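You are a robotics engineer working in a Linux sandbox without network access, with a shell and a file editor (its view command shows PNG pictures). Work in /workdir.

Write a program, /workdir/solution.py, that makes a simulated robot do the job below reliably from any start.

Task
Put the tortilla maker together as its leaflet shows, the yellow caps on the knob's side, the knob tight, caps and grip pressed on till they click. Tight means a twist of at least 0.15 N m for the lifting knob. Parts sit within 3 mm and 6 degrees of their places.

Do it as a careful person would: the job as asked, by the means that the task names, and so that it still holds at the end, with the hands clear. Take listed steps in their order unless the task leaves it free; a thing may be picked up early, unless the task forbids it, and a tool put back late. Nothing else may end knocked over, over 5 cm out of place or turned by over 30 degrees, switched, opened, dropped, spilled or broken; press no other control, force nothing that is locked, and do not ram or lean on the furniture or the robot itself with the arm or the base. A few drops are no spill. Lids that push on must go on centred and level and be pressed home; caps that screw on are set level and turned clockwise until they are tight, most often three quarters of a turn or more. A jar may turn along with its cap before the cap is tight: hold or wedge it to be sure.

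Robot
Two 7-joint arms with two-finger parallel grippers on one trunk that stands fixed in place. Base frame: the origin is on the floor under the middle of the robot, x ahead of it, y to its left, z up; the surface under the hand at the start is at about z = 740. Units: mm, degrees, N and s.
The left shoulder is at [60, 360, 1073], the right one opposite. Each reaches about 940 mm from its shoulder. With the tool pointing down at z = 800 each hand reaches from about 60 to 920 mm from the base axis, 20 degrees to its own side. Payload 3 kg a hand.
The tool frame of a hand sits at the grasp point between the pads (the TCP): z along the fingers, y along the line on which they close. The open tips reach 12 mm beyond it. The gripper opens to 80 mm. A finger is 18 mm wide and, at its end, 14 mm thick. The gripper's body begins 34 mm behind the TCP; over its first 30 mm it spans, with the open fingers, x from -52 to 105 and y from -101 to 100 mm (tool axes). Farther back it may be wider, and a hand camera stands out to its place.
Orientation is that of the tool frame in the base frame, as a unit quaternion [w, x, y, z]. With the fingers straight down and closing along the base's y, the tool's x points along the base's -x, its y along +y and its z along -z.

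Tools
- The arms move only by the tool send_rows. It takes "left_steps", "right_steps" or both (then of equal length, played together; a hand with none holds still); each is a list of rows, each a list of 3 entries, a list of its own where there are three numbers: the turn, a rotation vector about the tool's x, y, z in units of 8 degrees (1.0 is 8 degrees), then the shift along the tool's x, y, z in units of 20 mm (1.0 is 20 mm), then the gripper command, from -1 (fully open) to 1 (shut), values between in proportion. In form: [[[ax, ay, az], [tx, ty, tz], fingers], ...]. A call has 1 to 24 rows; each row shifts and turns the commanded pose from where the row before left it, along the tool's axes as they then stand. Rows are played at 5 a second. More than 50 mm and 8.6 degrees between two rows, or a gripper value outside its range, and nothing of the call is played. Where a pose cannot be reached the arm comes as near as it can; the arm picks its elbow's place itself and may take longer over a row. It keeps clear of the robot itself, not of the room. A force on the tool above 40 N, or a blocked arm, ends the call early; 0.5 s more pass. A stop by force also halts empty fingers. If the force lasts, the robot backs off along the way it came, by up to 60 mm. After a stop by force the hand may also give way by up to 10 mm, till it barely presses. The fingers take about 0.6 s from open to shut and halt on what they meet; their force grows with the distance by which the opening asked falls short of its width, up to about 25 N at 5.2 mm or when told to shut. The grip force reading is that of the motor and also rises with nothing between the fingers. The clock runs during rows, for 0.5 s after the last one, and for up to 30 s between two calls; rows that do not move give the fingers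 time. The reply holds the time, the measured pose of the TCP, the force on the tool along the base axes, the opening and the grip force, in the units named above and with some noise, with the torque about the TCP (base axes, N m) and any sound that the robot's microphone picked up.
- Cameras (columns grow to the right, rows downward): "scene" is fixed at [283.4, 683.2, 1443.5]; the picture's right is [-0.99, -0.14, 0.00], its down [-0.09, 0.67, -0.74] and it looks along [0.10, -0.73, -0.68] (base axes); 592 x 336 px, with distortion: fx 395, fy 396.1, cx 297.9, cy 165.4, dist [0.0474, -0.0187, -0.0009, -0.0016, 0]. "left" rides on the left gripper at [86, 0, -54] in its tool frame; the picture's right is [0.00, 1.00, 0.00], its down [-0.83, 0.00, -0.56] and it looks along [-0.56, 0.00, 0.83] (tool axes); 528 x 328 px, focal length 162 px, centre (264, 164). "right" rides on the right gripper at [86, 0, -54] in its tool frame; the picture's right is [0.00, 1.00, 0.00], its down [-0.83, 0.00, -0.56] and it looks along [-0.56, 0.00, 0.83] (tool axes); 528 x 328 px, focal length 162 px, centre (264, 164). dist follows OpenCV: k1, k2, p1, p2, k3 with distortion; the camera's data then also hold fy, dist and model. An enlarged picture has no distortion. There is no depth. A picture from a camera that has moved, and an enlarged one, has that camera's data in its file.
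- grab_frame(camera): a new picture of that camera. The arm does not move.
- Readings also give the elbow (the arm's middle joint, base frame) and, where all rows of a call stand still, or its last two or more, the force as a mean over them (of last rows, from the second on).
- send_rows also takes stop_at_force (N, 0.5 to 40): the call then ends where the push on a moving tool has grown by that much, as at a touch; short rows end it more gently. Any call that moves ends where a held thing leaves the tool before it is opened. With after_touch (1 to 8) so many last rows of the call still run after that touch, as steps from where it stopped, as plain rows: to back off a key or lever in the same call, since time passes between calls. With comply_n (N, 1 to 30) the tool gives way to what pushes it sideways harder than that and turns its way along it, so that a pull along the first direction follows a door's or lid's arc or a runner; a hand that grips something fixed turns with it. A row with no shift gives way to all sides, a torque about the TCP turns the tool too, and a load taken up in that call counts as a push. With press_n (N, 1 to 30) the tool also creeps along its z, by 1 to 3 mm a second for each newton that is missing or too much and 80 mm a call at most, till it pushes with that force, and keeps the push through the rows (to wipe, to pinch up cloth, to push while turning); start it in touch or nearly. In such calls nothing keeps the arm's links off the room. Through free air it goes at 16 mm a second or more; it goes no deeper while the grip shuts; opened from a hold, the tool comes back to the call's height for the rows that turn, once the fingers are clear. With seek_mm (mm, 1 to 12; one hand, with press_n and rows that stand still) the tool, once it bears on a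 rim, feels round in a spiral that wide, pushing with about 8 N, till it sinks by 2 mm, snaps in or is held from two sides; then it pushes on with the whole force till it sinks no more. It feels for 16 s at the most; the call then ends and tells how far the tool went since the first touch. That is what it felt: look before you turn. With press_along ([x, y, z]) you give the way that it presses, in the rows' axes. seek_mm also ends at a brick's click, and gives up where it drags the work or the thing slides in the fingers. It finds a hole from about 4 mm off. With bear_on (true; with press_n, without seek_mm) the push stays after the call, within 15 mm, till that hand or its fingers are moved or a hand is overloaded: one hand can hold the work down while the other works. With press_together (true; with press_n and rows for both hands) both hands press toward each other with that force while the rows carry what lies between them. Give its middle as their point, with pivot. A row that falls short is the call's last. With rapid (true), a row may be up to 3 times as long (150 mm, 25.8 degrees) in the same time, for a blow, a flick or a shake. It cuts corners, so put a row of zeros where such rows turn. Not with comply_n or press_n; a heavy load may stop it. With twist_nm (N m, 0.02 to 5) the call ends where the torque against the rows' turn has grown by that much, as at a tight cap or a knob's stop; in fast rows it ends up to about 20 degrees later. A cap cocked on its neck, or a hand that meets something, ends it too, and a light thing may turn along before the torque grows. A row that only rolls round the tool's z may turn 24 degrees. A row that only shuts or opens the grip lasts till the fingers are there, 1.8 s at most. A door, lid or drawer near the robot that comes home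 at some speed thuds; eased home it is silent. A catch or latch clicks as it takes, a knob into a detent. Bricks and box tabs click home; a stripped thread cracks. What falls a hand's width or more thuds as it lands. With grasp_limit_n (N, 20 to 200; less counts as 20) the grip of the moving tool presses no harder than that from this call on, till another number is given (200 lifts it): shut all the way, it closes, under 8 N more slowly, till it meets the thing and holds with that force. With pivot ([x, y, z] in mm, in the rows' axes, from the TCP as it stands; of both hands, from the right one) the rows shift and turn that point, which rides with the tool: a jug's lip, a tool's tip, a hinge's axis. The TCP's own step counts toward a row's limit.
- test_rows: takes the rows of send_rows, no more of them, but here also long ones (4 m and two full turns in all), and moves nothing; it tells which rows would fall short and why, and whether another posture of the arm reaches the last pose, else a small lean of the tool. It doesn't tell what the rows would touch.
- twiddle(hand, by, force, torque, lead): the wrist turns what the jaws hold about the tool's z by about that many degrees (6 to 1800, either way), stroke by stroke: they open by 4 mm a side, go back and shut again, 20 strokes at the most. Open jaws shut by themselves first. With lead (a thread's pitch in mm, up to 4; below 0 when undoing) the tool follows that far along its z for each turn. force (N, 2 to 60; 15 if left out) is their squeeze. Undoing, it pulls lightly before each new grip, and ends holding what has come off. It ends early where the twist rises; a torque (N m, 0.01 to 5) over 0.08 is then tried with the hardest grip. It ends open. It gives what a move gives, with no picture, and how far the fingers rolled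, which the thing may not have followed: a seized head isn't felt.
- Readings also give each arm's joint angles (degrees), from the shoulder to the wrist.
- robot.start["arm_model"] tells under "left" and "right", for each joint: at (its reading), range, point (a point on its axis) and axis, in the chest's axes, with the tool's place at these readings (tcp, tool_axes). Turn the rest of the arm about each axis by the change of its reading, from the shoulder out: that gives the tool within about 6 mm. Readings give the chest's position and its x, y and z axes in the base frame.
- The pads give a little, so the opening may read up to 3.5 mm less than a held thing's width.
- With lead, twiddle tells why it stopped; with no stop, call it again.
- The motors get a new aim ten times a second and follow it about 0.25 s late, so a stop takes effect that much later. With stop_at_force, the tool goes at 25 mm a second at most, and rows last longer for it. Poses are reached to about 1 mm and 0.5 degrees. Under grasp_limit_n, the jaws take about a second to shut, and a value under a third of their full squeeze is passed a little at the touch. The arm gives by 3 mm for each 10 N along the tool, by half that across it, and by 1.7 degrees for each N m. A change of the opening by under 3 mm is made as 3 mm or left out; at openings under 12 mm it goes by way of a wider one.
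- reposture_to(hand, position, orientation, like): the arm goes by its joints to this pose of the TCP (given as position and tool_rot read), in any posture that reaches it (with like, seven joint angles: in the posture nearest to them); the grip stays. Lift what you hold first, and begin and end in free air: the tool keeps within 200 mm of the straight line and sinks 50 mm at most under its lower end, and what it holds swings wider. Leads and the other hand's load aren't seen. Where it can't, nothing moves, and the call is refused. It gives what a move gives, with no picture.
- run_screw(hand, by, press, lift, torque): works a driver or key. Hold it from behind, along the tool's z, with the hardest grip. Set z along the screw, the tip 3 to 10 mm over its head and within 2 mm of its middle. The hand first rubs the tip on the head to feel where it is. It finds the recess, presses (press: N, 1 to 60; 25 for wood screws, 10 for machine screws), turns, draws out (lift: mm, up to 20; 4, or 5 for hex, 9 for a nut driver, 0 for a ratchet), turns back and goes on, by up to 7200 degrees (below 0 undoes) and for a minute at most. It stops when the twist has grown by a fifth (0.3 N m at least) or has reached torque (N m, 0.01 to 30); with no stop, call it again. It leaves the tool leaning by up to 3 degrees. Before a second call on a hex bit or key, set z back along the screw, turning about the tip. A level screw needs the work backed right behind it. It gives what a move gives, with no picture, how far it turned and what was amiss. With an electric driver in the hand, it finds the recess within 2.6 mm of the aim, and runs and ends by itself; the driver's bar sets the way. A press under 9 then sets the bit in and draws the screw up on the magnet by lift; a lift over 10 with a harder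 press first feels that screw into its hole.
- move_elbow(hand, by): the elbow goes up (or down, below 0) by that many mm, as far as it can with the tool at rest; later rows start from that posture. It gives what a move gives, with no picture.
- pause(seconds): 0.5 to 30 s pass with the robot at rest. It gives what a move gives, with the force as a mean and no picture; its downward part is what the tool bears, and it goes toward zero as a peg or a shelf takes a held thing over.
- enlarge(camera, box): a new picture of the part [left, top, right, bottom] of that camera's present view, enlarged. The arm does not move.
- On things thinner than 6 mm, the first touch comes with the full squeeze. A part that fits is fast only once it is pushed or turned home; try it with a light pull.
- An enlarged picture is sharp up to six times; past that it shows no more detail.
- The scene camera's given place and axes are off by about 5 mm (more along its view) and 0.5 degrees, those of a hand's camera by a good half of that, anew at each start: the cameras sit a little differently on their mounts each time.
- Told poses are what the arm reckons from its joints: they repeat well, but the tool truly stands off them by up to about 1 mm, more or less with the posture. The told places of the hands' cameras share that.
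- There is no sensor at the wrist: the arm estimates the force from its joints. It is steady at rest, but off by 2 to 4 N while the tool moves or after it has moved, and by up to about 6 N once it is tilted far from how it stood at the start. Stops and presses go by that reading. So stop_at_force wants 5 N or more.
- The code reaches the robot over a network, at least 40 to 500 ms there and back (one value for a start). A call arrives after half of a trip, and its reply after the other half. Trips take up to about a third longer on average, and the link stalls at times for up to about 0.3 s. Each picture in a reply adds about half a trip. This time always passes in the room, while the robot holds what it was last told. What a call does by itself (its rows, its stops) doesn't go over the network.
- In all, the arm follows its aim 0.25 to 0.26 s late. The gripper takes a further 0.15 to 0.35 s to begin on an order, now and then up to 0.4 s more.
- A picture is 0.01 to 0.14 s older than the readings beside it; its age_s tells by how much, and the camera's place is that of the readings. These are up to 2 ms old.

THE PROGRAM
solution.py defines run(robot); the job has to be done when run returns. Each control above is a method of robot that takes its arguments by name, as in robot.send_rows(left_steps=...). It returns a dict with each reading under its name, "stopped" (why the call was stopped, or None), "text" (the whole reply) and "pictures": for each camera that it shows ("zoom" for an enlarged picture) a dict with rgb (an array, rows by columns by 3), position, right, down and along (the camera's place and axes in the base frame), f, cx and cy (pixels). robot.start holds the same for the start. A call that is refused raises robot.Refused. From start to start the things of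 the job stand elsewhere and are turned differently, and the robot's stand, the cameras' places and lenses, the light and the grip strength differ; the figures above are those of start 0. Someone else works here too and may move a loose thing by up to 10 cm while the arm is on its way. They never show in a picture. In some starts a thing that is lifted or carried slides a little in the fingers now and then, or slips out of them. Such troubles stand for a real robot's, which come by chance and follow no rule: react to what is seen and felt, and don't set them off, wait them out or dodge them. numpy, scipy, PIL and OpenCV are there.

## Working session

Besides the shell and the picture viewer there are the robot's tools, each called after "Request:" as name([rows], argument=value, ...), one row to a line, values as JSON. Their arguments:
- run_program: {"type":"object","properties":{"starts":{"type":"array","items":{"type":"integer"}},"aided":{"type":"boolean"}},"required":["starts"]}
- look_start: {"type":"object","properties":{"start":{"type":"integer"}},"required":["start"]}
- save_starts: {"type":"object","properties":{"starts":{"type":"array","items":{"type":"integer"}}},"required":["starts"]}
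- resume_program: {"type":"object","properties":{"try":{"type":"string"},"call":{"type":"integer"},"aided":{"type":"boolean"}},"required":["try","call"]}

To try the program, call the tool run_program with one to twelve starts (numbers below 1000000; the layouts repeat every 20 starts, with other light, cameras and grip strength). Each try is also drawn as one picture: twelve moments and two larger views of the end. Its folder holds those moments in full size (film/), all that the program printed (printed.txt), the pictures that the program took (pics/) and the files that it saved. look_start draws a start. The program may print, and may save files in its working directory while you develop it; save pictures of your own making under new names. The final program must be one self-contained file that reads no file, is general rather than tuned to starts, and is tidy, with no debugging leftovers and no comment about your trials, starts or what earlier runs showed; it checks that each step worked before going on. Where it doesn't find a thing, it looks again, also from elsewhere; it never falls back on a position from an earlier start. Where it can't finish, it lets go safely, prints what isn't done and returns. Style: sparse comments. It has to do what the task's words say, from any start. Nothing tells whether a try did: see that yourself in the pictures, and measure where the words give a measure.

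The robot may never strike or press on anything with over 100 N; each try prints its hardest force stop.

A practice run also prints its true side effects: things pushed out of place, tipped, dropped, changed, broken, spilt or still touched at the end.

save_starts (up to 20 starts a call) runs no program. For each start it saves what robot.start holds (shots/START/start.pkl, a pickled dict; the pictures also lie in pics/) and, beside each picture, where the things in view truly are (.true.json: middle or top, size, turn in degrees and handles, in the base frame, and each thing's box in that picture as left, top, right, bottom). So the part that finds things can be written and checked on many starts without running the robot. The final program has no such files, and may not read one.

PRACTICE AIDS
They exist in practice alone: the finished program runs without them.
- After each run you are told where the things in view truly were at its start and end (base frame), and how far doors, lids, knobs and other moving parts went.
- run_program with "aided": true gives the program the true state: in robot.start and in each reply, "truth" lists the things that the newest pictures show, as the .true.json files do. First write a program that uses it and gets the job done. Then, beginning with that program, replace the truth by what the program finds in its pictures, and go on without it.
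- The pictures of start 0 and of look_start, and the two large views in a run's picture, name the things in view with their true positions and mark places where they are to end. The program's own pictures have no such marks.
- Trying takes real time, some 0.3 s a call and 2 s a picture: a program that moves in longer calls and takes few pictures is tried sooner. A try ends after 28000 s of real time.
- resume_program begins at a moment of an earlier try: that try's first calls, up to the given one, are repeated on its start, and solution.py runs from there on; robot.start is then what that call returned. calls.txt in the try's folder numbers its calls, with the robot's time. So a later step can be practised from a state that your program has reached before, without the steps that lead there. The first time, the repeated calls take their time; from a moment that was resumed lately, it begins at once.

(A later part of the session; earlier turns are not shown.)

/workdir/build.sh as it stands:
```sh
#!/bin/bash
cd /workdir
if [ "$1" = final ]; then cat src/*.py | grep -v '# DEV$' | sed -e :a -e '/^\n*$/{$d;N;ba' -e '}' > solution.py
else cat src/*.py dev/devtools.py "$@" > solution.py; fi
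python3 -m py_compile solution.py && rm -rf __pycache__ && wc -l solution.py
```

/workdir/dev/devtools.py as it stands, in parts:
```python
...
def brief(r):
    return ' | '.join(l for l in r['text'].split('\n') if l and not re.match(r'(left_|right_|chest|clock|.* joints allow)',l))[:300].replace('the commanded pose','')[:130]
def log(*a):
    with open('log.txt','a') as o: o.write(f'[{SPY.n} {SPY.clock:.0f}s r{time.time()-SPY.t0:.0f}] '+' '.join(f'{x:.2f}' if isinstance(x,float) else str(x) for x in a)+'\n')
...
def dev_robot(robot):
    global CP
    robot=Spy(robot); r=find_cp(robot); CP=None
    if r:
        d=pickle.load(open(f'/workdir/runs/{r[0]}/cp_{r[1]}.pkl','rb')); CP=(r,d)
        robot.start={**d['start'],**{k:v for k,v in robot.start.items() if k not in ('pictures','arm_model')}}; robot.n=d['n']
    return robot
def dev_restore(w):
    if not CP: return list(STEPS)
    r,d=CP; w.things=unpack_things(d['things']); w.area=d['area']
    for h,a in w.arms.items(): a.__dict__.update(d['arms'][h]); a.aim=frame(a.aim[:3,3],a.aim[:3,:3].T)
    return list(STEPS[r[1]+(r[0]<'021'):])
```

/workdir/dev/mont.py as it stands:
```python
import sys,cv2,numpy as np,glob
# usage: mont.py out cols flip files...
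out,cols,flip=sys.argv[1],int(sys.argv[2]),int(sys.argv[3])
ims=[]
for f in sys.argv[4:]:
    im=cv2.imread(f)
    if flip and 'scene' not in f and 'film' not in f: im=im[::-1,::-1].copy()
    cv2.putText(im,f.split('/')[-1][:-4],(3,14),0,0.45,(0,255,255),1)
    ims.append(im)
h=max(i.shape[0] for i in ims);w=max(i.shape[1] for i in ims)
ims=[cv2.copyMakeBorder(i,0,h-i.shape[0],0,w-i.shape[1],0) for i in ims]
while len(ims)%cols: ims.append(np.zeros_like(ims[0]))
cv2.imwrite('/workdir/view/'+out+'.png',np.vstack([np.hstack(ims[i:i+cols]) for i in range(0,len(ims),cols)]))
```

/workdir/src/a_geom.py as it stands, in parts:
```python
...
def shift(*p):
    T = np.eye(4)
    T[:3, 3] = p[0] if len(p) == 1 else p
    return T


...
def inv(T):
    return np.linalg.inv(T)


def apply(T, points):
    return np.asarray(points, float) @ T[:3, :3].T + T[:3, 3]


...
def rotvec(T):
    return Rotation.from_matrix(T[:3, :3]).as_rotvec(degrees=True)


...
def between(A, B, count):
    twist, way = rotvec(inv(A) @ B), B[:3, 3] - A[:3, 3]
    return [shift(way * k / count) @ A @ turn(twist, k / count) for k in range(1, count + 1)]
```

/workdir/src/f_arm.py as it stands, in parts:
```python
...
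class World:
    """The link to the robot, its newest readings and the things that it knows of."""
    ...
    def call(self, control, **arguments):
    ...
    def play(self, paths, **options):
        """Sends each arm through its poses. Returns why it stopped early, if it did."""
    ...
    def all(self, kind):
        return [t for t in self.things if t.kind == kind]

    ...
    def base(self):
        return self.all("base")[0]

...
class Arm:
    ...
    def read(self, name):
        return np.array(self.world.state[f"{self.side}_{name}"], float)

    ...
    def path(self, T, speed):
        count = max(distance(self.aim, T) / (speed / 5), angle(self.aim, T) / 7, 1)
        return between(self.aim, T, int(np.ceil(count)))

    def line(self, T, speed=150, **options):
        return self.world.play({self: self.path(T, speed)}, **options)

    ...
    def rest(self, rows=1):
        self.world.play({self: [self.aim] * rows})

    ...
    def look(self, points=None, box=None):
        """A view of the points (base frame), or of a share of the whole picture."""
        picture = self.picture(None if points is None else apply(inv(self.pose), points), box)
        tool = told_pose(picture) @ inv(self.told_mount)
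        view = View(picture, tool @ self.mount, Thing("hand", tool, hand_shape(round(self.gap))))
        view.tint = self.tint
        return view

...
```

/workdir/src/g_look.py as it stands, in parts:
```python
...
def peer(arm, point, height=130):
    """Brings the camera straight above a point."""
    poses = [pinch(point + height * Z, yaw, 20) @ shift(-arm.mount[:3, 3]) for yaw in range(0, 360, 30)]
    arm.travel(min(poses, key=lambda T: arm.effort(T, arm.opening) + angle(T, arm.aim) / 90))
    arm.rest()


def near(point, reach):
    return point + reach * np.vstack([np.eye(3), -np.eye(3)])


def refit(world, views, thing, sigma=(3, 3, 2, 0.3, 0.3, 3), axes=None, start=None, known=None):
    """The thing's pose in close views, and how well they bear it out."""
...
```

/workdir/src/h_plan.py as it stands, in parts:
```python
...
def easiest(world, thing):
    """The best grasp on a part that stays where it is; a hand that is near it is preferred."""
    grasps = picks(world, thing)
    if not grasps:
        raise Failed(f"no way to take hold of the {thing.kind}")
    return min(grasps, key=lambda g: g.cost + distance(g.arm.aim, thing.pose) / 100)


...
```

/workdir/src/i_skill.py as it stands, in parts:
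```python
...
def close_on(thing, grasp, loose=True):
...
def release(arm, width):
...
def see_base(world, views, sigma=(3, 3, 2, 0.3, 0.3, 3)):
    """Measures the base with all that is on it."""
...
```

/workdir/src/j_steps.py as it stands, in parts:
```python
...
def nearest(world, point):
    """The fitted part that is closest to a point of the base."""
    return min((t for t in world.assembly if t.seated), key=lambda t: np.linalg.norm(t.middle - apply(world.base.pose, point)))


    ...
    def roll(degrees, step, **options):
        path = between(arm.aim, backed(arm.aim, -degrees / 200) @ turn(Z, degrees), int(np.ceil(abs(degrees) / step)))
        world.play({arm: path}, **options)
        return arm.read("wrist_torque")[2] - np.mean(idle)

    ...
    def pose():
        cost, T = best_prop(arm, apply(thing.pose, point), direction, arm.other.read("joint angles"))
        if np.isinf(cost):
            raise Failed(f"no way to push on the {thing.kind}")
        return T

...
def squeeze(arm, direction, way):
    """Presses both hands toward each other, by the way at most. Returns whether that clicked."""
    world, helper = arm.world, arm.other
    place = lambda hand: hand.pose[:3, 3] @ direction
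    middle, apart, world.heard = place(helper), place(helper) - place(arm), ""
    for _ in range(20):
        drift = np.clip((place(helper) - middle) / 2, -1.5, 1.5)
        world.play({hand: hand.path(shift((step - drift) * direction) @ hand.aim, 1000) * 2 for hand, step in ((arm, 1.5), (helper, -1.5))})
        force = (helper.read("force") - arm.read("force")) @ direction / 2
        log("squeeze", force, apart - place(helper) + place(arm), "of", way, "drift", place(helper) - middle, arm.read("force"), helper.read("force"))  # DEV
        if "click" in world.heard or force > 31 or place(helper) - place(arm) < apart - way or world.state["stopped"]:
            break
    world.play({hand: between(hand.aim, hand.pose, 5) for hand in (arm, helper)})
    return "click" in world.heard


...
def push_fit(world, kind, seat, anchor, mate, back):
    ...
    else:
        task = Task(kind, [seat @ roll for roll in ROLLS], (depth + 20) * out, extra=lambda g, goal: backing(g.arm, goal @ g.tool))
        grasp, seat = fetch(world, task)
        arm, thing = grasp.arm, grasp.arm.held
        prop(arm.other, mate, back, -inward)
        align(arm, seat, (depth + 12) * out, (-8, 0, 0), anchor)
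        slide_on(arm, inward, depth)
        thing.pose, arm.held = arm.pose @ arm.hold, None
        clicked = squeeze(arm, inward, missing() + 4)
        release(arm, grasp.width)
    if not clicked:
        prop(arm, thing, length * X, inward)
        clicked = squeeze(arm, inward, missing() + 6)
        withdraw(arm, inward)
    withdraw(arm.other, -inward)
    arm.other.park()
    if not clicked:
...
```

View /workdir/view/m.png

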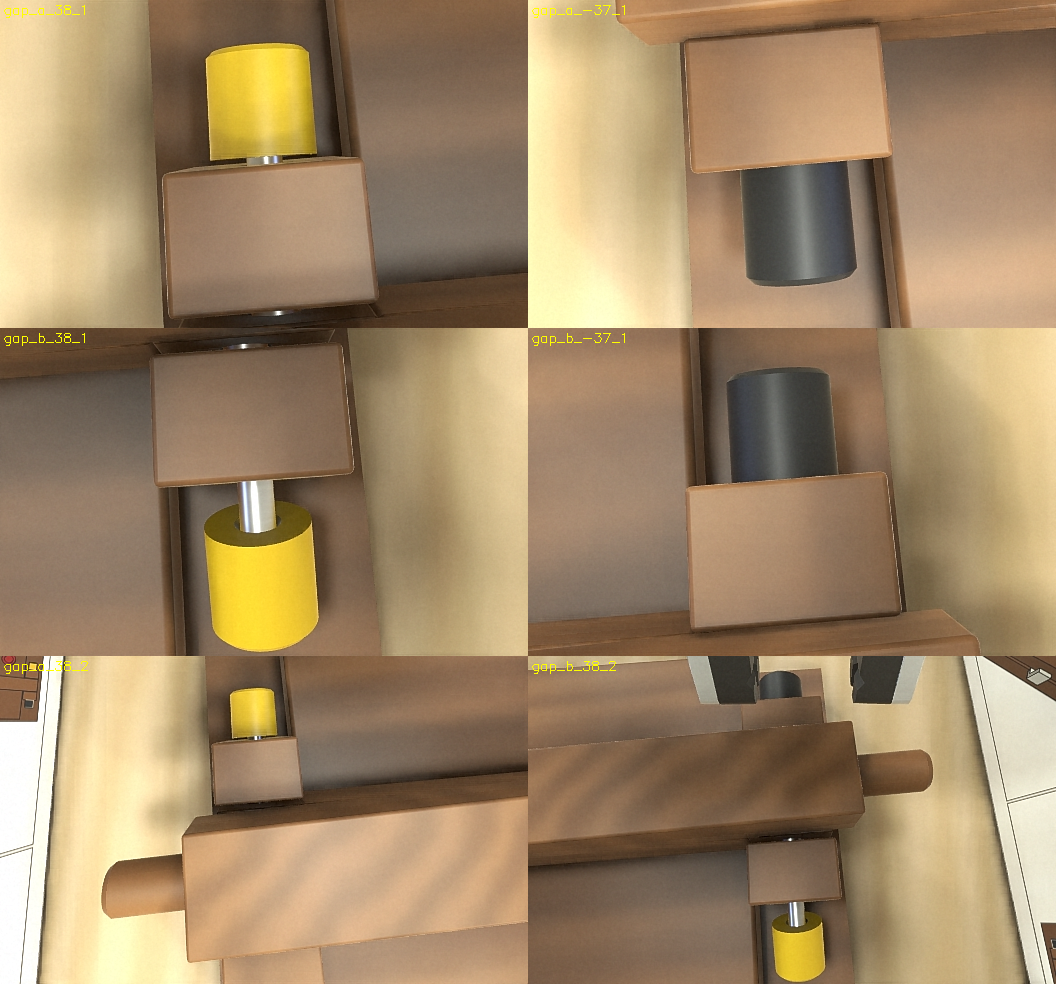

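```bash
cd /workdir && sed -i 's/force > 31 or/force > PUSH or/; s/^STUD = /PUSH = 36\nSTUD = /' src/j_steps.py && sed -i 's/missing() + 4)/missing() + 8)/' src/j_steps.py && cat > dev/x_cap.py <<'E'
STOP=True
WANT=[('022_start13',12)]
def run(robot):
  robot=dev_robot(robot); w=World(robot); dev_restore(w)
  for f,a in ((fit_cap,('lever',)),(fit_grip,())):
    try: f(w,*a)
    except Exception as e:
      log(traceback.format_exc()); print('CRASH',repr(e)[:100])
      if 'click' not in str(e): return
E
./build.sh dev/x_cap.py
```

```text
2010 solution.py
```

Request:
resume_program(try="019_start13", call=530)

```text
start 13: the program ran to its end; ended at 765 s after 90 calls; force stops 0; side effects: tortilla grip is still touched; picture: runs/025_start13/film.png
truly, at the start (base frame, mm): tortilla maker base middle [570.0, -109.0, 752.0], turned -86.0 degrees; press liner middle [672.0, -357.0, 751.0], turned -173.0 degrees; short press post middle [396.0, -201.0, 773.0], turned 90.0 degrees; short press post middle [363.0, 20.0, 773.0], turned 53.0 degrees; tall press post middle [370.0, 88.0, 785.0], turned 15.0 degrees; tall press post middle [454.0, 257.0, 785.0], turned 114.0 degrees; pressing plate middle [643.0, 108.0, 762.0], turned -90.0 degrees; press lever middle [635.0, 269.0, 751.0], turned -102.0 degrees; hinge pin middle [420.0, -311.0, 755.0], turned 4.0 degrees; hinge pin middle [460.0, -308.0, 755.0], turned 4.0 degrees; lifting knob middle [472.0, -515.0, 754.0], turned 169.0 degrees; pin cap middle [425.0, -401.0, 755.0], turned 4.0 degrees; pin cap middle [465.0, -399.0, 755.0], turned 4.0 degrees; lever grip middle [503.0, -344.0, 759.0], turned 4.0 degrees; post holder middle [430.0, 97.0, 750.0], turned -90.0 degrees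; pin rest middle [464.0, -347.0, 747.0], turned -86.0 degrees
truly, at the end (base frame, mm): tortilla maker base middle [570.0, -109.0, 752.0], turned -86.0 degrees; short press post middle [674.0, -129.0, 781.0], turned 94.0 degrees; short press post middle [670.0, -76.0, 781.0], turned -86.0 degrees; tall press post middle [468.0, -142.0, 793.0], turned -86.0 degrees; tall press post middle [465.0, -90.0, 793.0], turned 94.0 degrees; pressing plate middle [584.0, -108.0, 786.0], turned -87.0 degrees; press lever middle [585.0, -109.0, 820.0], turned -87.0 degrees; hinge pin middle [672.0, -98.0, 797.0], turned -2.0 degrees; hinge pin middle [467.0, -111.0, 820.0], turned 4.0 degrees; pin cap middle [467.0, -398.0, 755.0], turned 3.0 degrees; lever grip middle [768.0, -96.0, 821.0], turned 92.0 degrees; tortilla maker leaflet middle [874.0, -38.0, 873.0], turned -86.0 degrees; red tape gun middle [555.0, 467.0, 769.0], turned 5.0 degrees; post holder middle [430.0, 97.0, 750.0], turned -90.0 degrees; pin rest middle [466.0, -347.0, 747.0], turned -86.0 degrees; brown carton right bottom flap middle [430.0, 650.0, 744.0], turned to -0.0 degrees (shut 90.0, open 0.0)
truly, parts that move: brown carton right bottom flap turns from 90 (shut) to 0 (open) degrees: -0 at the start, -0 to -0 on the way, -0 at the end; brown carton right wall turns from 90 (shut) to 0 (open) degrees: 2 at the start, 2 to 2 on the way, 2 at the end
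CRASH Failed('the cap did not click')
CRASH Failed('no free way for the left arm')
```

```bash
cd /workdir/runs/025_start13 && cut -c1-200 log.txt | grep -v -E "^    |^$"; grep -v -E "^(#|left_|right_|chest|clock|.* joints allow)" raw.txt | cut -c1-150 | grep -v -E "times;|zoom|picture" | sort | uniq -c
```

```text
[530 0s r1] take cap right [ 424.79 -400.89  753.65] 7.83 [-180.    0.    0.]
[538 649s r14]   > send_rows stopped in row 5 (right hand): the force on the tool changed by as much as was asked;  now lies on the row's line, as far along as
[538 649s r14] advance [  0.02  -0.36 -25.  ] moved [  0.3  -0.5 -25. ] left -0.00 [-0.7 -0.9  1.9] True
[539 650s r15] closed 17.00 38.5 [-1.  -0.8  1.5]
[551 664s r34] advance [ 0.38 -5.99  0.03] moved [ 0.3 -6.4 -0.2] left -0.41 [-0.2  0.1 -0.9] False
[555 666s r38] anchor [-0.01 -0.01  0.  ]
[555 666s r38] align cap daim [-0.54  8.38 -2.45] 0.76 hold [-12.13  -0.03   9.28] base [ 570.38 -108.14  738.97] [  0.57  -0.06 -86.42]
[560 668s r43] anchor [ 0.1  -0.01  0.  ]
[560 668s r43] align cap daim [ 0.04 -0.4  -0.02] 0.23 hold [-12.16  -0.03   9.24] base [ 570.32 -108.02  739.24] [  0.72   0.13 -86.39]
[563 674s r51]   > send_rows stopped in row 7 (right hand): the force on the tool changed by as much as was asked;  now lies on the row's line, as far along as
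[563 674s r51] advance [-0.74 11.68 -0.06] moved [-0.4  6.6  0.4] left 5.09 [ 0.1 -1.1  1.1] True
[565 677s r59]   > send_rows stopped in row 8 (right hand): the force on the tool changed by as much as was asked;  now lies on the row's line, as far along as
[565 677s r59] advance [-0.74 11.68 -0.06] moved [-0.3  9.6  0.1] left 2.10 [-2.3 -0.9  0.3] True
[566 678s r63] squeeze 3.54 0.84 of 14.13 drift 0.19 [-1.4 -3.7  2.4] [-1.3  3.4  0.3]
[567 679s r67] squeeze 7.47 0.97 of 14.13 drift -0.23 [-0.9 -6.6  4.8] [-1.7  8.3 -0.3]
[568 680s r71] squeeze 3.14 8.53 of 14.13 drift -4.01 [-2.3 -3.2  4.2] [-0.2  3.2 -0.6]
[569 681s r75] squeeze 6.22 8.34 of 14.13 drift -2.72 [-0.9 -7.5  4. ] [-1.6  4.9 -0.9]
[570 682s r80] squeeze 9.71 8.64 of 14.13 drift -1.51 [ -2.2 -11.8   5.8] [-1.   7.7 -0.4]
[571 684s r84] squeeze 13.77 8.63 of 14.13 drift -0.61 [ -2.  -16.    5.5] [-1.4 11.6 -0.4]
[572 684s r88] squeeze 16.75 8.78 of 14.13 drift -0.66 [ -1.1 -18.5   5.3] [-1.7 15.   0.1]
[573 686s r92] squeeze 21.05 8.89 of 14.13 drift -0.37 [ -2.6 -23.3   6.9] [-1.7 18.9 -0.3]
[574 686s r96]   > send_rows stops so far: 1 | stopped in row 2 (left hand): the arm was blocked (hand on something outside);  is now the measured one
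[574 686s r96] squeeze 2.74 8.38 of 14.13 drift -0.06 [-1.4 -3.1  1.4] [ 0.5  2.5 -0.1]
[575 688s r102]   > send_rows stops so far: 1
[576 689s r106]   > send_rows stops so far: 1
[577 690s r106]   > send_rows stops so far: 1
[578 692s r107]   > send_rows stops so far: 1
[579 693s r108]   > send_rows stops so far: 1
[580 700s r117]   > send_rows stops so far: 1
[581 705s r123]   > send_rows stops so far: 1
[582 712s r131]   > reposture_to stops so far: 1
[583 714s r132]   > send_rows stops so far: 1
[584 715s r133]   > send_rows stops so far: 1
[587 717s r135]   > send_rows stops so far: 1
[588 718s r136]   > send_rows stops so far: 1
[588 718s r136] advance [-0.38  5.99 -0.03] moved [-0.8  6.1 -1. ] left -0.14 [ 1.1 -1.3  1.9] False
[589 719s r139]   > send_rows stops so far: 1
[589 719s r139] squeeze 2.08 1.71 of 6.76 drift -0.52 [ 1.8 -1.9  2.2] [-0.5  2.1 -0.3]
[590 720s r142]   > send_rows stops so far: 1
[590 720s r142] squeeze 5.85 1.96 of 6.76 drift -0.81 [ 1.4 -5.6  1.7] [-0.3  6.  -0.3]
[591 721s r146]   > send_rows stops so far: 1
[591 721s r146] squeeze 9.92 2.61 of 6.76 drift -0.65 [  2.6 -10.    0.3] [-0.3  9.7  0.2]
[592 722s r150]   > send_rows stops so far: 1
[592 722s r150] squeeze 11.31 4.09 of 6.76 drift -1.04 [  2.6 -11.5   0.6] [-1.5 10.9 -1.9]
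[593 723s r153]   > send_rows stops so far: 1
[593 723s r153] squeeze 15.65 4.40 of 6.76 drift -0.85 [  3.  -15.9   0.5] [-1.1 15.2 -2. ]
[594 724s r157]   > send_rows stops so far: 1
[594 724s r157] squeeze 18.87 4.56 of 6.76 drift -0.50 [  2.1 -19.1   0.3] [-1.  18.5 -2.4]
[595 725s r160]   > send_rows stops so far: 1
[595 725s r160] squeeze 22.03 4.72 of 6.76 drift -0.21 [  1.9 -22.8   1. ] [-1.7 21.1 -1.2]
[596 726s r164]   > send_rows stops so far: 1
[596 726s r164] squeeze 27.22 4.79 of 6.76 drift -0.20 [  1.5 -28.2   2.3] [-2.4 26.1  0.2]
[597 727s r167]   > send_rows stops so far: 1
[597 727s r167] squeeze 29.94 5.01 of 6.76 drift -0.12 [  1.7 -30.9   2.8] [-2.9 28.8  0.7]
[598 728s r170]   > send_rows stops so far: 1
[598 728s r170] squeeze 33.69 5.11 of 6.76 drift -0.22 [  1.7 -34.6   2.9] [-3.2 32.6  1.8]
[599 730s r174]   > send_rows stops so far: 1
[599 730s r174] squeeze 37.84 5.13 of 6.76 drift -0.04 [  1.9 -39.2   4.9] [-4.8 36.2  2.8]
[600 731s r180]   > send_rows stops so far: 1
[601 732s r183]   > send_rows stops so far: 1
[602 733s r187]   > send_rows stops so far: 1
[603 734s r187]   > send_rows stops so far: 1
[604 736s r188]   > send_rows stops so far: 1
[605 738s r190]   > reposture_to stops so far: 1
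[605 738s r190] Traceback (most recent call last):
  File "solution.py", line 2007, in run
  File "solution.py", line 1823, in fit_cap
  File "solution.py", line 1806, in push_fit
<run_path>.Failed: the cap did not click
[605 738s r197] take grip right [ 503.46 -341.49  757.39] 4.65 [  0. 180.   0.]
[606 746s r201]   > send_rows stops so far: 1
[607 748s r202]   > reposture_to stops so far: 1
[608 749s r202]   > send_rows stops so far: 1
[611 751s r204]   > send_rows stops so far: 1
[612 753s r206]   > send_rows stops so far: 1 | stopped in row 5 (right hand): the force on the tool changed by as much as was asked;  now lies on the row's lin
[612 753s r206] advance [ -0.01   0.02 -25.  ] moved [  0.1  -0.5 -22.3] left 2.70 [ 0.4 -0.4  1.1] True
[613 754s r207]   > send_rows stops so far: 1
[613 754s r207] advance [-0.   0.  -2.7] moved [ 0.2  0.1 -0.2] left 2.50 [-2.3 -0.4  8. ] False
[614 755s r209]   > send_rows stops so far: 1
[614 755s r209] closed 25.00 38.4 [-1.  -0.1  8.7]
[615 756s r211]   > send_rows stops so far: 1
[616 757s r211]   > send_rows stops so far: 1
[618 759s r216]   > send_rows stops so far: 1
[619 763s r222]   > reposture_to stops so far: 1
[620 765s r223]   > send_rows stops so far: 1
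[620 765s r223] Traceback (most recent call last):
  File "solution.py", line 2007, in run
  File "solution.py", line 1828, in fit_grip
  File "solution.py", line 1793, in push_fit
  File "solution.py", line 1743, in prop
  File "solution.py", line 1004, in travel
  File "solution.py", line 1001, in route
<run_path>.Failed: no free way for the left arm
      1 stopped in row 2 (left hand): the arm was blocked (hand on something outside); the commanded pose is now the measured one
      2 stopped in row 5 (right hand): the force on the tool changed by as much as was asked; the commanded pose now lies on the row's line, as far along as t
      1 stopped in row 7 (right hand): the force on the tool changed by as much as was asked; the commanded pose now lies on the row's line, as far along as t
      1 stopped in row 8 (right hand): the force on the tool changed by as much as was asked; the commanded pose now lies on the row's line, as far along as t
     42 stops so far: 1
```

```bash
cd /workdir && sed -i "s/|.\* joints allow)',l))/|.* joints allow|stops so far)',l))/" dev/devtools.py && grep -A16 -E "^#599" runs/025_start13/raw.txt | grep -E "pos|rot|force" ; cat > dev/x_cap.py <<'E'
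STOP=True
WANT=[('022_start13',12)]
def run(robot):
  try:
    robot=dev_robot(robot); w=World(robot); dev_restore(w)
    L,R=w.arms['left'],w.arms['right']
    for a in (L,R): a.aim=a.pose; a.opening=0
    y,z=-103,80
    cap=min(w.all('cap'),key=lambda t:t.pose[0,3]); pin=nearest(w,(-3,y,z)); cap2=max(w.all('cap'),key=lambda t:t.pose[0,3])
    R.rest(); see_base(w,[R.look(w.base.points)])
    cap.pose=w.base.pose@shift(38.5,y,z)
    def gapview(tag):
        for x in (37,-36):
            p=apply(w.base.pose,(x,y,z)); peer(R,p,135)
            vs=[R.look(w.base.points),R.look(near(p,22)),R.look(near(apply(w.base.pose,(0,y,z)),60))]
            for k,v in enumerate(vs): cv2.imwrite(f'gap_{tag}_{x}_{k}.png',v.rgb[::-1,::-1,::-1])
            see_base(w,vs)
            t=cap if x>0 else pin
            T,s=refit(w,vs,t,(2,2,1,1,1,1)); t.pose=T
            log(tag,t.kind,s,(inv(w.base.pose)@T)[:3,3],rotvec(inv(w.base.pose)@T))
            log([(t['name'],t['centre'],t['tilt']) for t in SPY.truths[-1] if 'pin' in t['name'] or 'tall' in t['name']])
    gapview('a')
    g=easiest(w,cap); close_on(cap,g,loose=False); a=g.arm
    out=w.base.pose[:3,0]; p0=a.pose[:3,3]
    for k in range(8):
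        a.line(shift(0.7*out)@a.aim); a.rest(2); log('pull',(a.pose[:3,3]-p0)@out,a.read('force')@out)
        if abs(a.read('force')@out)>5: break
    a.line(a.pose); release(a,18)
    gapview('b')
  except Exception as e:
    log(traceback.format_exc()); print('CRASH',repr(e)[:100])
E
./build.sh dev/x_cap.py
```

```text
left_position: [466.8, -46.1, 821.1]
left_tool_rot: [0.08, 0.674, 0.73, -0.084]
left_force: [-4.8, 36.2, 2.8]
left_grasp_force: 30.0
right_position: [472.2, -176.0, 826.7]
right_tool_rot: [-0.091, 0.684, 0.718, 0.089]
right_force: [1.9, -39.2, 4.9]
right_grasp_force: 29.9
2032 solution.py
```

Request:
resume_program(try="025_start13", call=605, aided=true)

```text
start 13: the program ran to its end; ended at 783 s after 47 calls; force stops 0; side effects: none; picture: runs/026_start13/film.png
truly, at the start (base frame, mm): tortilla maker base middle [570.0, -109.0, 752.0], turned -86.0 degrees; press liner middle [672.0, -357.0, 751.0], turned -173.0 degrees; short press post middle [396.0, -201.0, 773.0], turned 90.0 degrees; short press post middle [363.0, 20.0, 773.0], turned 53.0 degrees; tall press post middle [370.0, 88.0, 785.0], turned 15.0 degrees; tall press post middle [454.0, 257.0, 785.0], turned 114.0 degrees; pressing plate middle [643.0, 108.0, 762.0], turned -90.0 degrees; press lever middle [635.0, 269.0, 751.0], turned -102.0 degrees; hinge pin middle [420.0, -311.0, 755.0], turned 4.0 degrees; hinge pin middle [460.0, -308.0, 755.0], turned 4.0 degrees; lifting knob middle [472.0, -515.0, 754.0], turned 169.0 degrees; pin cap middle [425.0, -401.0, 755.0], turned 4.0 degrees; pin cap middle [465.0, -399.0, 755.0], turned 4.0 degrees; lever grip middle [503.0, -344.0, 759.0], turned 4.0 degrees; post holder middle [430.0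, 97.0, 750.0], turned -90.0 degrees; pin rest middle [464.0, -347.0, 747.0], turned -86.0 degrees
truly, at the end (base frame, mm): tortilla maker base middle [570.0, -109.0, 752.0], turned -86.0 degrees; short press post middle [674.0, -129.0, 781.0], turned 94.0 degrees; short press post middle [670.0, -76.0, 781.0], turned -86.0 degrees; tall press post middle [468.0, -142.0, 793.0], turned -86.0 degrees; tall press post middle [465.0, -90.0, 793.0], turned 94.0 degrees; pressing plate middle [584.0, -108.0, 786.0], turned -87.0 degrees; press lever middle [585.0, -109.0, 820.0], turned -87.0 degrees; hinge pin middle [672.0, -98.0, 797.0], turned -2.0 degrees; hinge pin middle [467.0, -113.0, 820.0], turned 3.0 degrees; lifting knob middle [521.0, -166.0, 798.0], turned -60.0 degrees; pin cap middle [466.0, -398.0, 755.0], turned 3.0 degrees; lever grip middle [504.0, -343.0, 759.0], turned 5.0 degrees; post holder middle [430.0, 97.0, 750.0], turned -90.0 degrees; red tape gun middle [555.0, 467.0, 769.0], turned 5.0 degrees; pin rest middle [464.0, -347.0, 747.0], turned -86.0 degrees; tortilla maker leaflet middle [874.0, -38.0, 873.0], turned -86.0 degrees
truly, parts that move: brown carton right bottom flap turns from 90 (shut) to 0 (open) degrees: -0 at the start, -0 to -0 on the way, -0 at the end; brown carton right wall turns from 90 (shut) to 0 (open) degrees: 2 at the start, 2 to 2 on the way, 2 at the end
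```

```bash
cd /workdir/runs/026_start13 && cut -c1-330 log.txt; python3 ../../dev/mont.py m 2 0 gap_a_37_1.png gap_a_-36_1.png gap_b_37_1.png gap_b_-36_1.png
```

```text
[537 742s r4] a cap 0.98 [  36.84 -102.85   81.58] [0.03 0.6  0.01]
[537 742s r4] [('tall press post', [468.0, -142.0, 793.0], 0), ('tall press post', [465.0, -90.0, 793.0], 0), ('hinge pin', [672.0, -98.0, 797.0], 89), ('hinge pin', [467.0, -111.0, 820.0], 90), ('pin cap', [470.0, -161.0, 819.0], 91), ('pin cap', [466.0, -398.0, 755.0], 90), ('pin rest', [464.0, -347.0, 747.0], 0)]
[542 745s r7] a pin 0.88 [ -55.63 -102.83   79.86] [-11.31   0.04   0.02]
[542 745s r7] [('tall press post', [468.0, -142.0, 793.0], 0), ('tall press post', [465.0, -90.0, 793.0], 0), ('hinge pin', [672.0, -98.0, 797.0], 89), ('hinge pin', [467.0, -111.0, 820.0], 90), ('pin cap', [470.0, -161.0, 819.0], 91), ('pin cap', [466.0, -398.0, 755.0], 90), ('pin rest', [464.0, -347.0, 747.0], 0)]
[542 745s r7] take cap right [ 470.   -160.71  820.61] 1.00 [-180.    0.    0.]
[546 755s r13] advance [ -0.02   0.27 -25.  ] moved [  0.    0.9 -25.8] left -0.81 [-1.2  0.7  1.7] False
[547 756s r15] closed 17.00 38.9 [-1.3  0.7  1.7]
[549 758s r19] pull 0.92 -1.05
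[551 760s r24] pull 1.17 -1.52
[553 762s r28] pull 2.37 -1.70
[555 764s r32] pull 3.30 -1.22
[557 766s r36] pull 3.30 -1.12
[559 768s r40] pull 4.22 -0.86
[561 770s r43] pull 5.58 -0.59
[563 771s r45] pull 5.68 -0.58
[572 779s r52]    weak fit fit_0572_007_cap 0.65
[572 779s r52] b cap 0.65 [  36.33 -101.68   82.02] [-0.12  0.83 -0.43]
[572 779s r52] [('tall press post', [468.0, -142.0, 793.0], 0), ('tall press post', [465.0, -90.0, 793.0], 0), ('hinge pin', [672.0, -98.0, 797.0], 89), ('hinge pin', [467.0, -113.0, 820.0], 90), ('pin cap', [470.0, -168.0, 773.0], 180), ('pin cap', [466.0, -398.0, 755.0], 90), ('pin rest', [464.0, -347.0, 747.0], 0)]
[577 782s r55] b pin 0.86 [ -54.23 -102.52   80.58] [-11.29   0.22  -0.06]
[577 782s r55] [('tall press post', [468.0, -142.0, 793.0], 0), ('tall press post', [465.0, -90.0, 793.0], 0), ('hinge pin', [672.0, -98.0, 797.0], 89), ('hinge pin', [467.0, -113.0, 820.0], 90), ('pin cap', [470.0, -168.0, 773.0], 180), ('pin cap', [466.0, -398.0, 755.0], 90), ('pin rest', [464.0, -347.0, 747.0], 0)]
```

View /workdir/view/m.png

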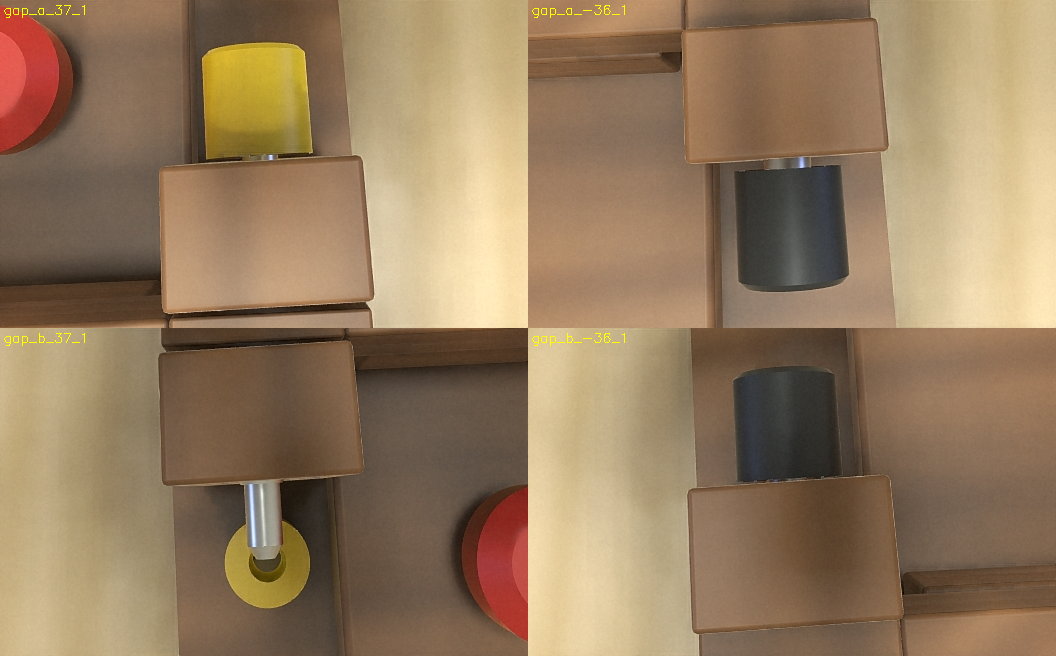

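```bash
cd /workdir && cat > dev/raw.py <<'E'
import re,numpy as np
from scipy.spatial.transform import Rotation
def raw(run):
    out={}
    for blk in re.split(r'^#',open(f'/workdir/runs/{run}/raw.txt').read(),flags=re.M)[1:]:
        d={k:np.array(eval(v)) for k,v in re.findall(r'^((?:left|right)_[a-z_ ]+): (.*)$',blk,re.M)}
        for s in ('left','right'):
            if s+'_position' in d:
                T=np.eye(4); T[:3,3]=d[s+'_position']; T[:3,:3]=Rotation.from_quat(np.roll(d[s+'_tool_rot'],-1)).as_matrix(); d[s]=T
        out[int(blk.split()[0])]=d
    return out
E
python3 - <<'E'
import sys; sys.path.insert(0,'dev')
from raw import *
np.set_printoptions(precision=1,suppress=True)
a=np.radians(-86.2); out=np.array([np.cos(a),np.sin(a),0]); o=np.array([570,-108.6,740])
for run,r1,r2,hold in (('022_start13',range(562,577),range(588,602),(-12.7,0,9.5)),('025_start13',range(560,576),range(588,601),(-12.16,0,9.24))):
    R=raw(run)
    for n in list(r1)+list(r2):
        d=R[n]
        if 'left' not in d: continue
        c=np.array([(s*9,0,11.3,1) for s in (-1,1)])
        head=max((c@d['left'].T)[:,:3]@out)-o@out
        face=((d['right']@np.r_[hold,1])[:3]-o)@out if n in r1 else min((c@d['right'].T)[:,:3]@out)-o@out-18
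        print(n,'head %.1f face %.1f d %.1f'%(head,face,face-head),'F %.1f %.1f'%(d['left_force']@out,d['right_force']@out),'z %.1f'%d['right_position'][2],d['right_finger_gap'])
E
```

```text
563 head -59.0 face 59.7 d 118.8 F -0.7 0.1 z 804.8 17.0
564 head -59.1 face 50.9 d 110.0 F -1.1 -0.2 z 804.1 17.0
565 head -60.2 face 40.8 d 101.0 F -3.0 3.8 z 804.8 17.0
566 head -59.8 face 40.1 d 99.9 F -6.1 6.0 z 805.4 17.0
567 head -56.2 face 36.3 d 92.6 F -1.9 2.3 z 804.8 17.0
568 head -57.1 face 35.5 d 92.7 F -3.1 6.2 z 805.1 17.0
569 head -57.5 face 35.2 d 92.6 F -3.6 10.4 z 805.0 17.0
570 head -58.6 face 33.9 d 92.6 F -4.7 14.8 z 805.3 17.0
571 head -59.1 face 33.4 d 92.5 F -7.6 16.6 z 805.4 17.0
572 head -59.1 face 33.0 d 92.1 F -10.0 20.5 z 805.6 17.0
573 head -59.9 face 32.0 d 91.9 F -13.2 23.2 z 805.6 17.0
574 head -60.0 face 31.6 d 91.6 F -16.9 25.5 z 805.6 17.0
575 head -60.4 face 31.7 d 92.1 F -1.6 4.1 z 805.7 17.0
576 head -59.7 face 30.7 d 90.4 F 0.9 -0.1 z 805.4 26.0
588 head -59.8 face 34.5 d 94.3 F -0.1 0.9 z 801.9 0.0
589 head -58.8 face 34.2 d 93.1 F -1.8 3.2 z 802.0 0.0
590 head -59.3 face 33.6 d 92.9 F -5.9 5.4 z 802.8 0.0
591 head -59.7 face 33.0 d 92.7 F -7.9 7.3 z 801.8 0.0
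592 head -59.6 face 32.7 d 92.3 F -10.3 10.3 z 801.5 0.0
593 head -58.8 face 33.0 d 91.7 F -13.0 12.9 z 801.8 0.0
594 head -58.9 face 32.6 d 91.5 F -13.8 15.0 z 801.9 0.0
595 head -59.1 face 32.3 d 91.4 F -16.4 18.2 z 801.2 0.0
596 head -59.1 face 32.3 d 91.3 F -18.7 22.2 z 801.4 0.0
597 head -59.3 face 32.1 d 91.4 F -21.5 24.9 z 801.5 0.0
598 head -59.3 face 31.8 d 91.1 F -23.4 26.8 z 801.2 0.0
599 head -59.2 face 31.8 d 91.0 F -27.6 30.1 z 801.3 0.0
600 head -59.1 face 31.4 d 90.5 F -29.4 33.0 z 801.4 0.0
601 head -59.1 face 33.1 d 92.2 F -2.5 3.6 z 801.9 0.0
561 head -55.0 face 60.9 d 115.9 F -0.2 0.3 z 827.0 17.0
562 head -54.9 face 51.7 d 106.6 F -0.2 -0.4 z 826.7 17.0
563 head -57.1 face 45.1 d 102.2 F -0.2 1.1 z 827.1 17.0
564 head -57.2 face 51.9 d 109.0 F 0.0 -0.9 z 827.1 17.0
565 head -58.1 face 42.3 d 100.4 F -0.2 0.7 z 827.2 17.0
566 head -58.3 face 41.2 d 99.5 F -3.5 3.6 z 827.6 17.0
567 head -57.9 face 41.5 d 99.4 F -8.4 6.5 z 827.7 17.0
568 head -54.1 face 37.8 d 91.8 F -3.2 3.0 z 827.5 17.0
569 head -55.4 face 36.7 d 92.0 F -5.0 7.4 z 827.5 17.0
570 head -56.6 face 35.2 d 91.8 F -7.7 11.6 z 827.9 17.0
571 head -57.5 face 34.3 d 91.8 F -11.7 15.8 z 828.2 17.0
572 head -57.5 face 34.2 d 91.7 F -15.1 18.4 z 828.3 17.0
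573 head -57.8 face 33.8 d 91.6 F -19.0 23.1 z 828.4 17.0
574 head -58.1 face 34.0 d 92.2 F -2.5 3.0 z 828.5 17.0
575 head -58.1 face 34.2 d 92.3 F -2.2 2.7 z 828.4 17.0
588 head -57.7 face 36.2 d 94.0 F -0.1 1.4 z 824.1 0.0
589 head -57.2 face 35.1 d 92.2 F -2.1 2.0 z 824.6 0.0
590 head -56.9 face 35.1 d 92.0 F -6.0 5.7 z 824.8 0.0
591 head -57.1 face 34.3 d 91.4 F -9.7 10.2 z 824.6 0.0
592 head -56.7 face 33.2 d 89.9 F -11.0 11.6 z 824.7 0.0
593 head -56.9 face 32.7 d 89.7 F -15.2 16.1 z 825.1 0.0
594 head -57.3 face 32.2 d 89.5 F -18.5 19.2 z 824.9 0.0
595 head -57.6 face 31.8 d 89.4 F -21.2 22.9 z 825.3 0.0
596 head -57.6 face 31.7 d 89.3 F -26.2 28.2 z 825.2 0.0
597 head -57.7 face 31.4 d 89.1 F -28.9 30.9 z 825.5 0.0
598 head -57.6 face 31.4 d 89.0 F -32.7 34.6 z 825.9 0.0
599 head -57.8 face 31.2 d 89.1 F -36.4 39.2 z 826.7 0.0
600 head -57.7 face 32.6 d 90.3 F -3.4 3.7 z 826.8 0.0
```

```bash
cd /workdir && cat > dev/x_cap.py <<'E'
STOP=True
WANT=[('022_start13',12)]
def run(robot):
  try:
    robot=dev_robot(robot); w=World(robot); dev_restore(w)
    L,R=w.arms['left'],w.arms['right']
    for a in (L,R): a.aim=a.pose; a.opening=0
    B=w.base.pose; out=B[:3,0]
    c=np.array([(s*9,0,11.3) for s in (-1,1)])
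    def st(tag):
        head=apply(inv(B)@L.pose,c)[:,0].max(); f=apply(inv(B)@R.pose,(-12.7,0,9.5))
        log(tag,'head',head,'cap',f,'d',f[0]-head,L.read('force')@B[:3,:3],R.read('force')@B[:3,:3],R.read('wrist_torque')@B[:3,:3])
    L0,R0=L.aim,R.aim
    st('start')
    def both(l,r,n): w.play({L:between(L.aim,l,n),R:between(R.aim,r,n)})
    for dy,dz in ((0,1.5),(0,2.5),(1,1.5),(-1,1.5)):
        side=shift(dy*B[:3,1]+dz*Z)
        both(shift(2*out)@L0,side@R0,2); st(f'side {dy} {dz}')
        cv2.imwrite(f'c_{dy}_{dz}.png',R.look(near(apply(R.pose,(-12.7,0,9.5)),20)).rgb[::-1,::-1,::-1])
        for x in (8,11,14): 
            both(shift(3*out)@L0,shift(-x*out)@side@R0,3); st(f'in {x}')
        for x in (3,7,12):
            both(shift((3+x)*out)@L0,shift(-(14+x)*out)@side@R0,4); st(f'sq {x}')
        w.call('pause',seconds=2); st('held')
        both(shift(3*out)@L0,shift(-14*out)@side@R0,5); st('relax')
        both(shift(3*out)@L0,shift(-8*out)@side@R0,5); st('pull')
        if abs(R.read('force')@out)>3: break
  except Exception as e:
    log(traceback.format_exc()); print('CRASH',repr(e)[:100])
E
./build.sh dev/x_cap.py
```

```text
2030 solution.py
```

Request:
resume_program(try="022_start13", call=564)

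```text
start 13: the program ran to its end; ended at 690 s after 11 calls; force stops 0; side effects: tortilla cap0 is still touched; picture: runs/027_start13/film.png
truly, at the start (base frame, mm): tortilla maker base middle [570.0, -109.0, 752.0], turned -86.0 degrees; press liner middle [672.0, -357.0, 751.0], turned -173.0 degrees; short press post middle [396.0, -201.0, 773.0], turned 90.0 degrees; short press post middle [363.0, 20.0, 773.0], turned 53.0 degrees; tall press post middle [370.0, 88.0, 785.0], turned 15.0 degrees; tall press post middle [454.0, 257.0, 785.0], turned 114.0 degrees; pressing plate middle [643.0, 108.0, 762.0], turned -90.0 degrees; press lever middle [635.0, 269.0, 751.0], turned -102.0 degrees; hinge pin middle [420.0, -311.0, 755.0], turned 4.0 degrees; hinge pin middle [460.0, -308.0, 755.0], turned 4.0 degrees; lifting knob middle [472.0, -515.0, 754.0], turned 169.0 degrees; pin cap middle [425.0, -401.0, 755.0], turned 4.0 degrees; pin cap middle [465.0, -399.0, 755.0], turned 4.0 degrees; lever grip middle [503.0, -344.0, 759.0], turned 4.0 degrees; post holder middle [430.0, 97.0, 750.0], turned -90.0 degrees; pin rest middle [464.0, -347.0, 747.0], turned -86.0 degrees
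truly, at the end (base frame, mm): tortilla maker base middle [570.0, -110.0, 752.0], turned -87.0 degrees; press liner middle [570.0, -124.0, 771.0], turned -86.0 degrees; short press post middle [674.0, -131.0, 781.0], turned 93.0 degrees; short press post middle [671.0, -79.0, 782.0], turned -87.0 degrees; tall press post middle [468.0, -143.0, 793.0], turned -87.0 degrees; tall press post middle [465.0, -90.0, 793.0], turned 93.0 degrees; pressing plate middle [585.0, -109.0, 786.0], turned -88.0 degrees; press lever middle [585.0, -111.0, 820.0], turned -87.0 degrees; hinge pin middle [672.0, -103.0, 797.0], turned 6.0 degrees; hinge pin middle [467.0, -113.0, 820.0], turned -174.0 degrees; lifting knob middle [521.0, -167.0, 798.0], turned -60.0 degrees; pin cap middle [675.0, -152.0, 797.0], turned 11.0 degrees; pin cap middle [464.0, -399.0, 755.0], turned 4.0 degrees; lever grip middle [503.0, -344.0, 759.0], turned 4.0 degrees; tortilla maker leaflet middle [874.0, -38.0, 873.0], turned -86.0 degrees; post holder middle [430.0, 97.0, 750.0], turned -90.0 degrees
truly, parts that move: brown carton right bottom flap turns from 90 (shut) to 0 (open) degrees: -0 at the start, -0 to -0 on the way, -0 at the end; brown carton right wall turns from 90 (shut) to 0 (open) degrees: 2 at the start, 2 to 2 on the way, 2 at the end
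```

```bash
cd /workdir/runs/027_start13 && cut -c1-200 log.txt
```

```text
[530 0s r0] start head -59.54 cap [ 50.48 103.    54.68] d 110.02 [-1.08  0.37  0.11] [-0.24  0.92  0.7 ] [-0.12  0.04  0.2 ]
[531 675s r1] side 0 1.5 head -57.07 cap [ 50.29 103.23  56.  ] d 107.35 [ 0.  -0.   0.6] [-0.75  0.75  0.5 ] [-0.16 -0.04  0.14]
[533 677s r5] in 8 head -56.97 cap [ 43.29 103.26  56.72] d 100.27 [-0.41 -0.17  0.1 ] [ 2.75 -2.48  0.48] [0.01 0.17 0.07]
[534 678s r11] in 11 head -56.37 cap [ 39.51 103.73  56.83] d 95.88 [ 0.61  0.16 -0.  ] [ 0.23 -1.12  0.9 ] [-0.21  0.04  0.13]
[535 680s r16] in 14 head -56.48 cap [ 36.99 103.59  56.35] d 93.47 [-0.6   0.04 -0.7 ] [ 0.71 -3.15  1.79] [-0.06 -0.11  0.11]
[536 681s r22] sq 3 head -56.35 cap [ 36.24 103.73  56.3 ] d 92.59 [-5.44 -0.25 -1.97] [ 3.49 -1.83  0.78] [-0.19 -0.16  0.13]
[537 682s r27] sq 7 head -55.53 cap [ 36.46 103.82  56.18] d 91.99 [-13.38  -0.85  -0.34] [12.05 -4.58  3.64] [-0.2  -0.18  0.16]
[538 684s r32]   > send_rows heard: snap
[538 684s r32] sq 12 head -54.89 cap [ 35.92 103.79  56.09] d 90.81 [-20.48  -0.6   -0.5 ] [21.23 -5.16  3.89] [-0.3  -0.15  0.18]
[539 686s r39] held head -54.99 cap [ 35.82 103.8   56.09] d 90.81 [-20.58  -0.49  -0.6 ] [20.93 -5.14  3.59] [-0.27 -0.16  0.18]
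[540 688s r44] relax head -55.75 cap [ 36.39 103.51  56.05] d 92.13 [ 0.45  0.77 -0.1 ] [-0.98 -1.34  0.8 ] [-0.29 -0.1   0.09]
[541 690s r49] pull head -56.15 cap [ 40.13 102.99  56.37] d 96.28 [ 0.46  0.87 -0.1 ] [-7.97  0.71 -0.26] [-0.41 -0.11 -0.07]
```

```bash
cd /workdir
for r in runs/01[2-9]*; do echo $r; grep "align" $r/log.txt | sed -E 's/.*align ([a-z]+).*base \[ *[-0-9.]+ +[-0-9.]+ +([0-9.]+) *\] \[ *([-0-9.]+) +([-0-9.]+).*/\1 \2/' | tr '\n' ',' | cut -c1-600; echo; done; cd runs/022_start13; python3 ../../dev/mont.py m 1 0 fit_0557_008_base.jpg fit_0562_012_base.jpg
```

```text
runs/012_start13
liner 738.79,liner 739.08,short 739.25,short 739.04,short 739.38,short 739.54,tall 739.16,tall 739.36,tall 739.08,tall 738.92,plate 739.28,plate 739.1,plate 739.33,pin 739.02,pin 738.71,

runs/012_start4
liner 739.4,liner 739.5,short 739.42,short 739.72,short 739.33,short 738.89,tall 740.13,tall 739.86,tall 738.38,tall 738.59,tall 738.59,plate 739.22,plate 739.06,plate 739.35,plate 739.35,pin 739.4,pin 739.53,

runs/012_start9
liner 738.81,liner 739.14,short 739.37,short 739.4,short 739.32,short 739.37,short 739.38,tall 738.68,tall 738.56,tall 739.66,tall 739.6,plate 739.71,plate 739.51,plate 739.7,pin 738.78,pin 739.48,knob 739.28,knob 739.14,    align(arm, raised(seat, 16 - 24), (0, 0, -5), plate),  File "solution.py", line 1389, in align,    align(arm, raised(seat, 16 - 24), (0, 0, -5), plate),  File "solution.py", line 1389, in align,

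runs/013_start4

runs/014_start13

runs/015_start13
pin 738.47,pin 738.88,pin 738.74,knob 739.42,knob 739.65,knob 739.2,knob 739.23,knob 739.71,knob 739.46,    align(arm, raised(seat, 16 - 24), (0, 0, -5), plate),  File "solution.py", line 1389, in align,    align(arm, raised(seat, 16 - 24), (0, 0, -5), plate),  File "solution.py", line 1389, in align,

runs/016_start13

runs/017_start13
lever 739.04,lever 739.07,lever 739.06,

runs/018_start13
lever 739.03,lever 738.94,    align(arm, shift(-93 * X) @ seat, (103, 0, 0)),  File "solution.py", line 1393, in align,    align(arm, shift(-93 * X) @ seat, (103, 0, 0)),  File "solution.py", line 1393, in align,

runs/019_start13
lever 739.1,lever 739.36,pin 738.54,pin 738.83,
```

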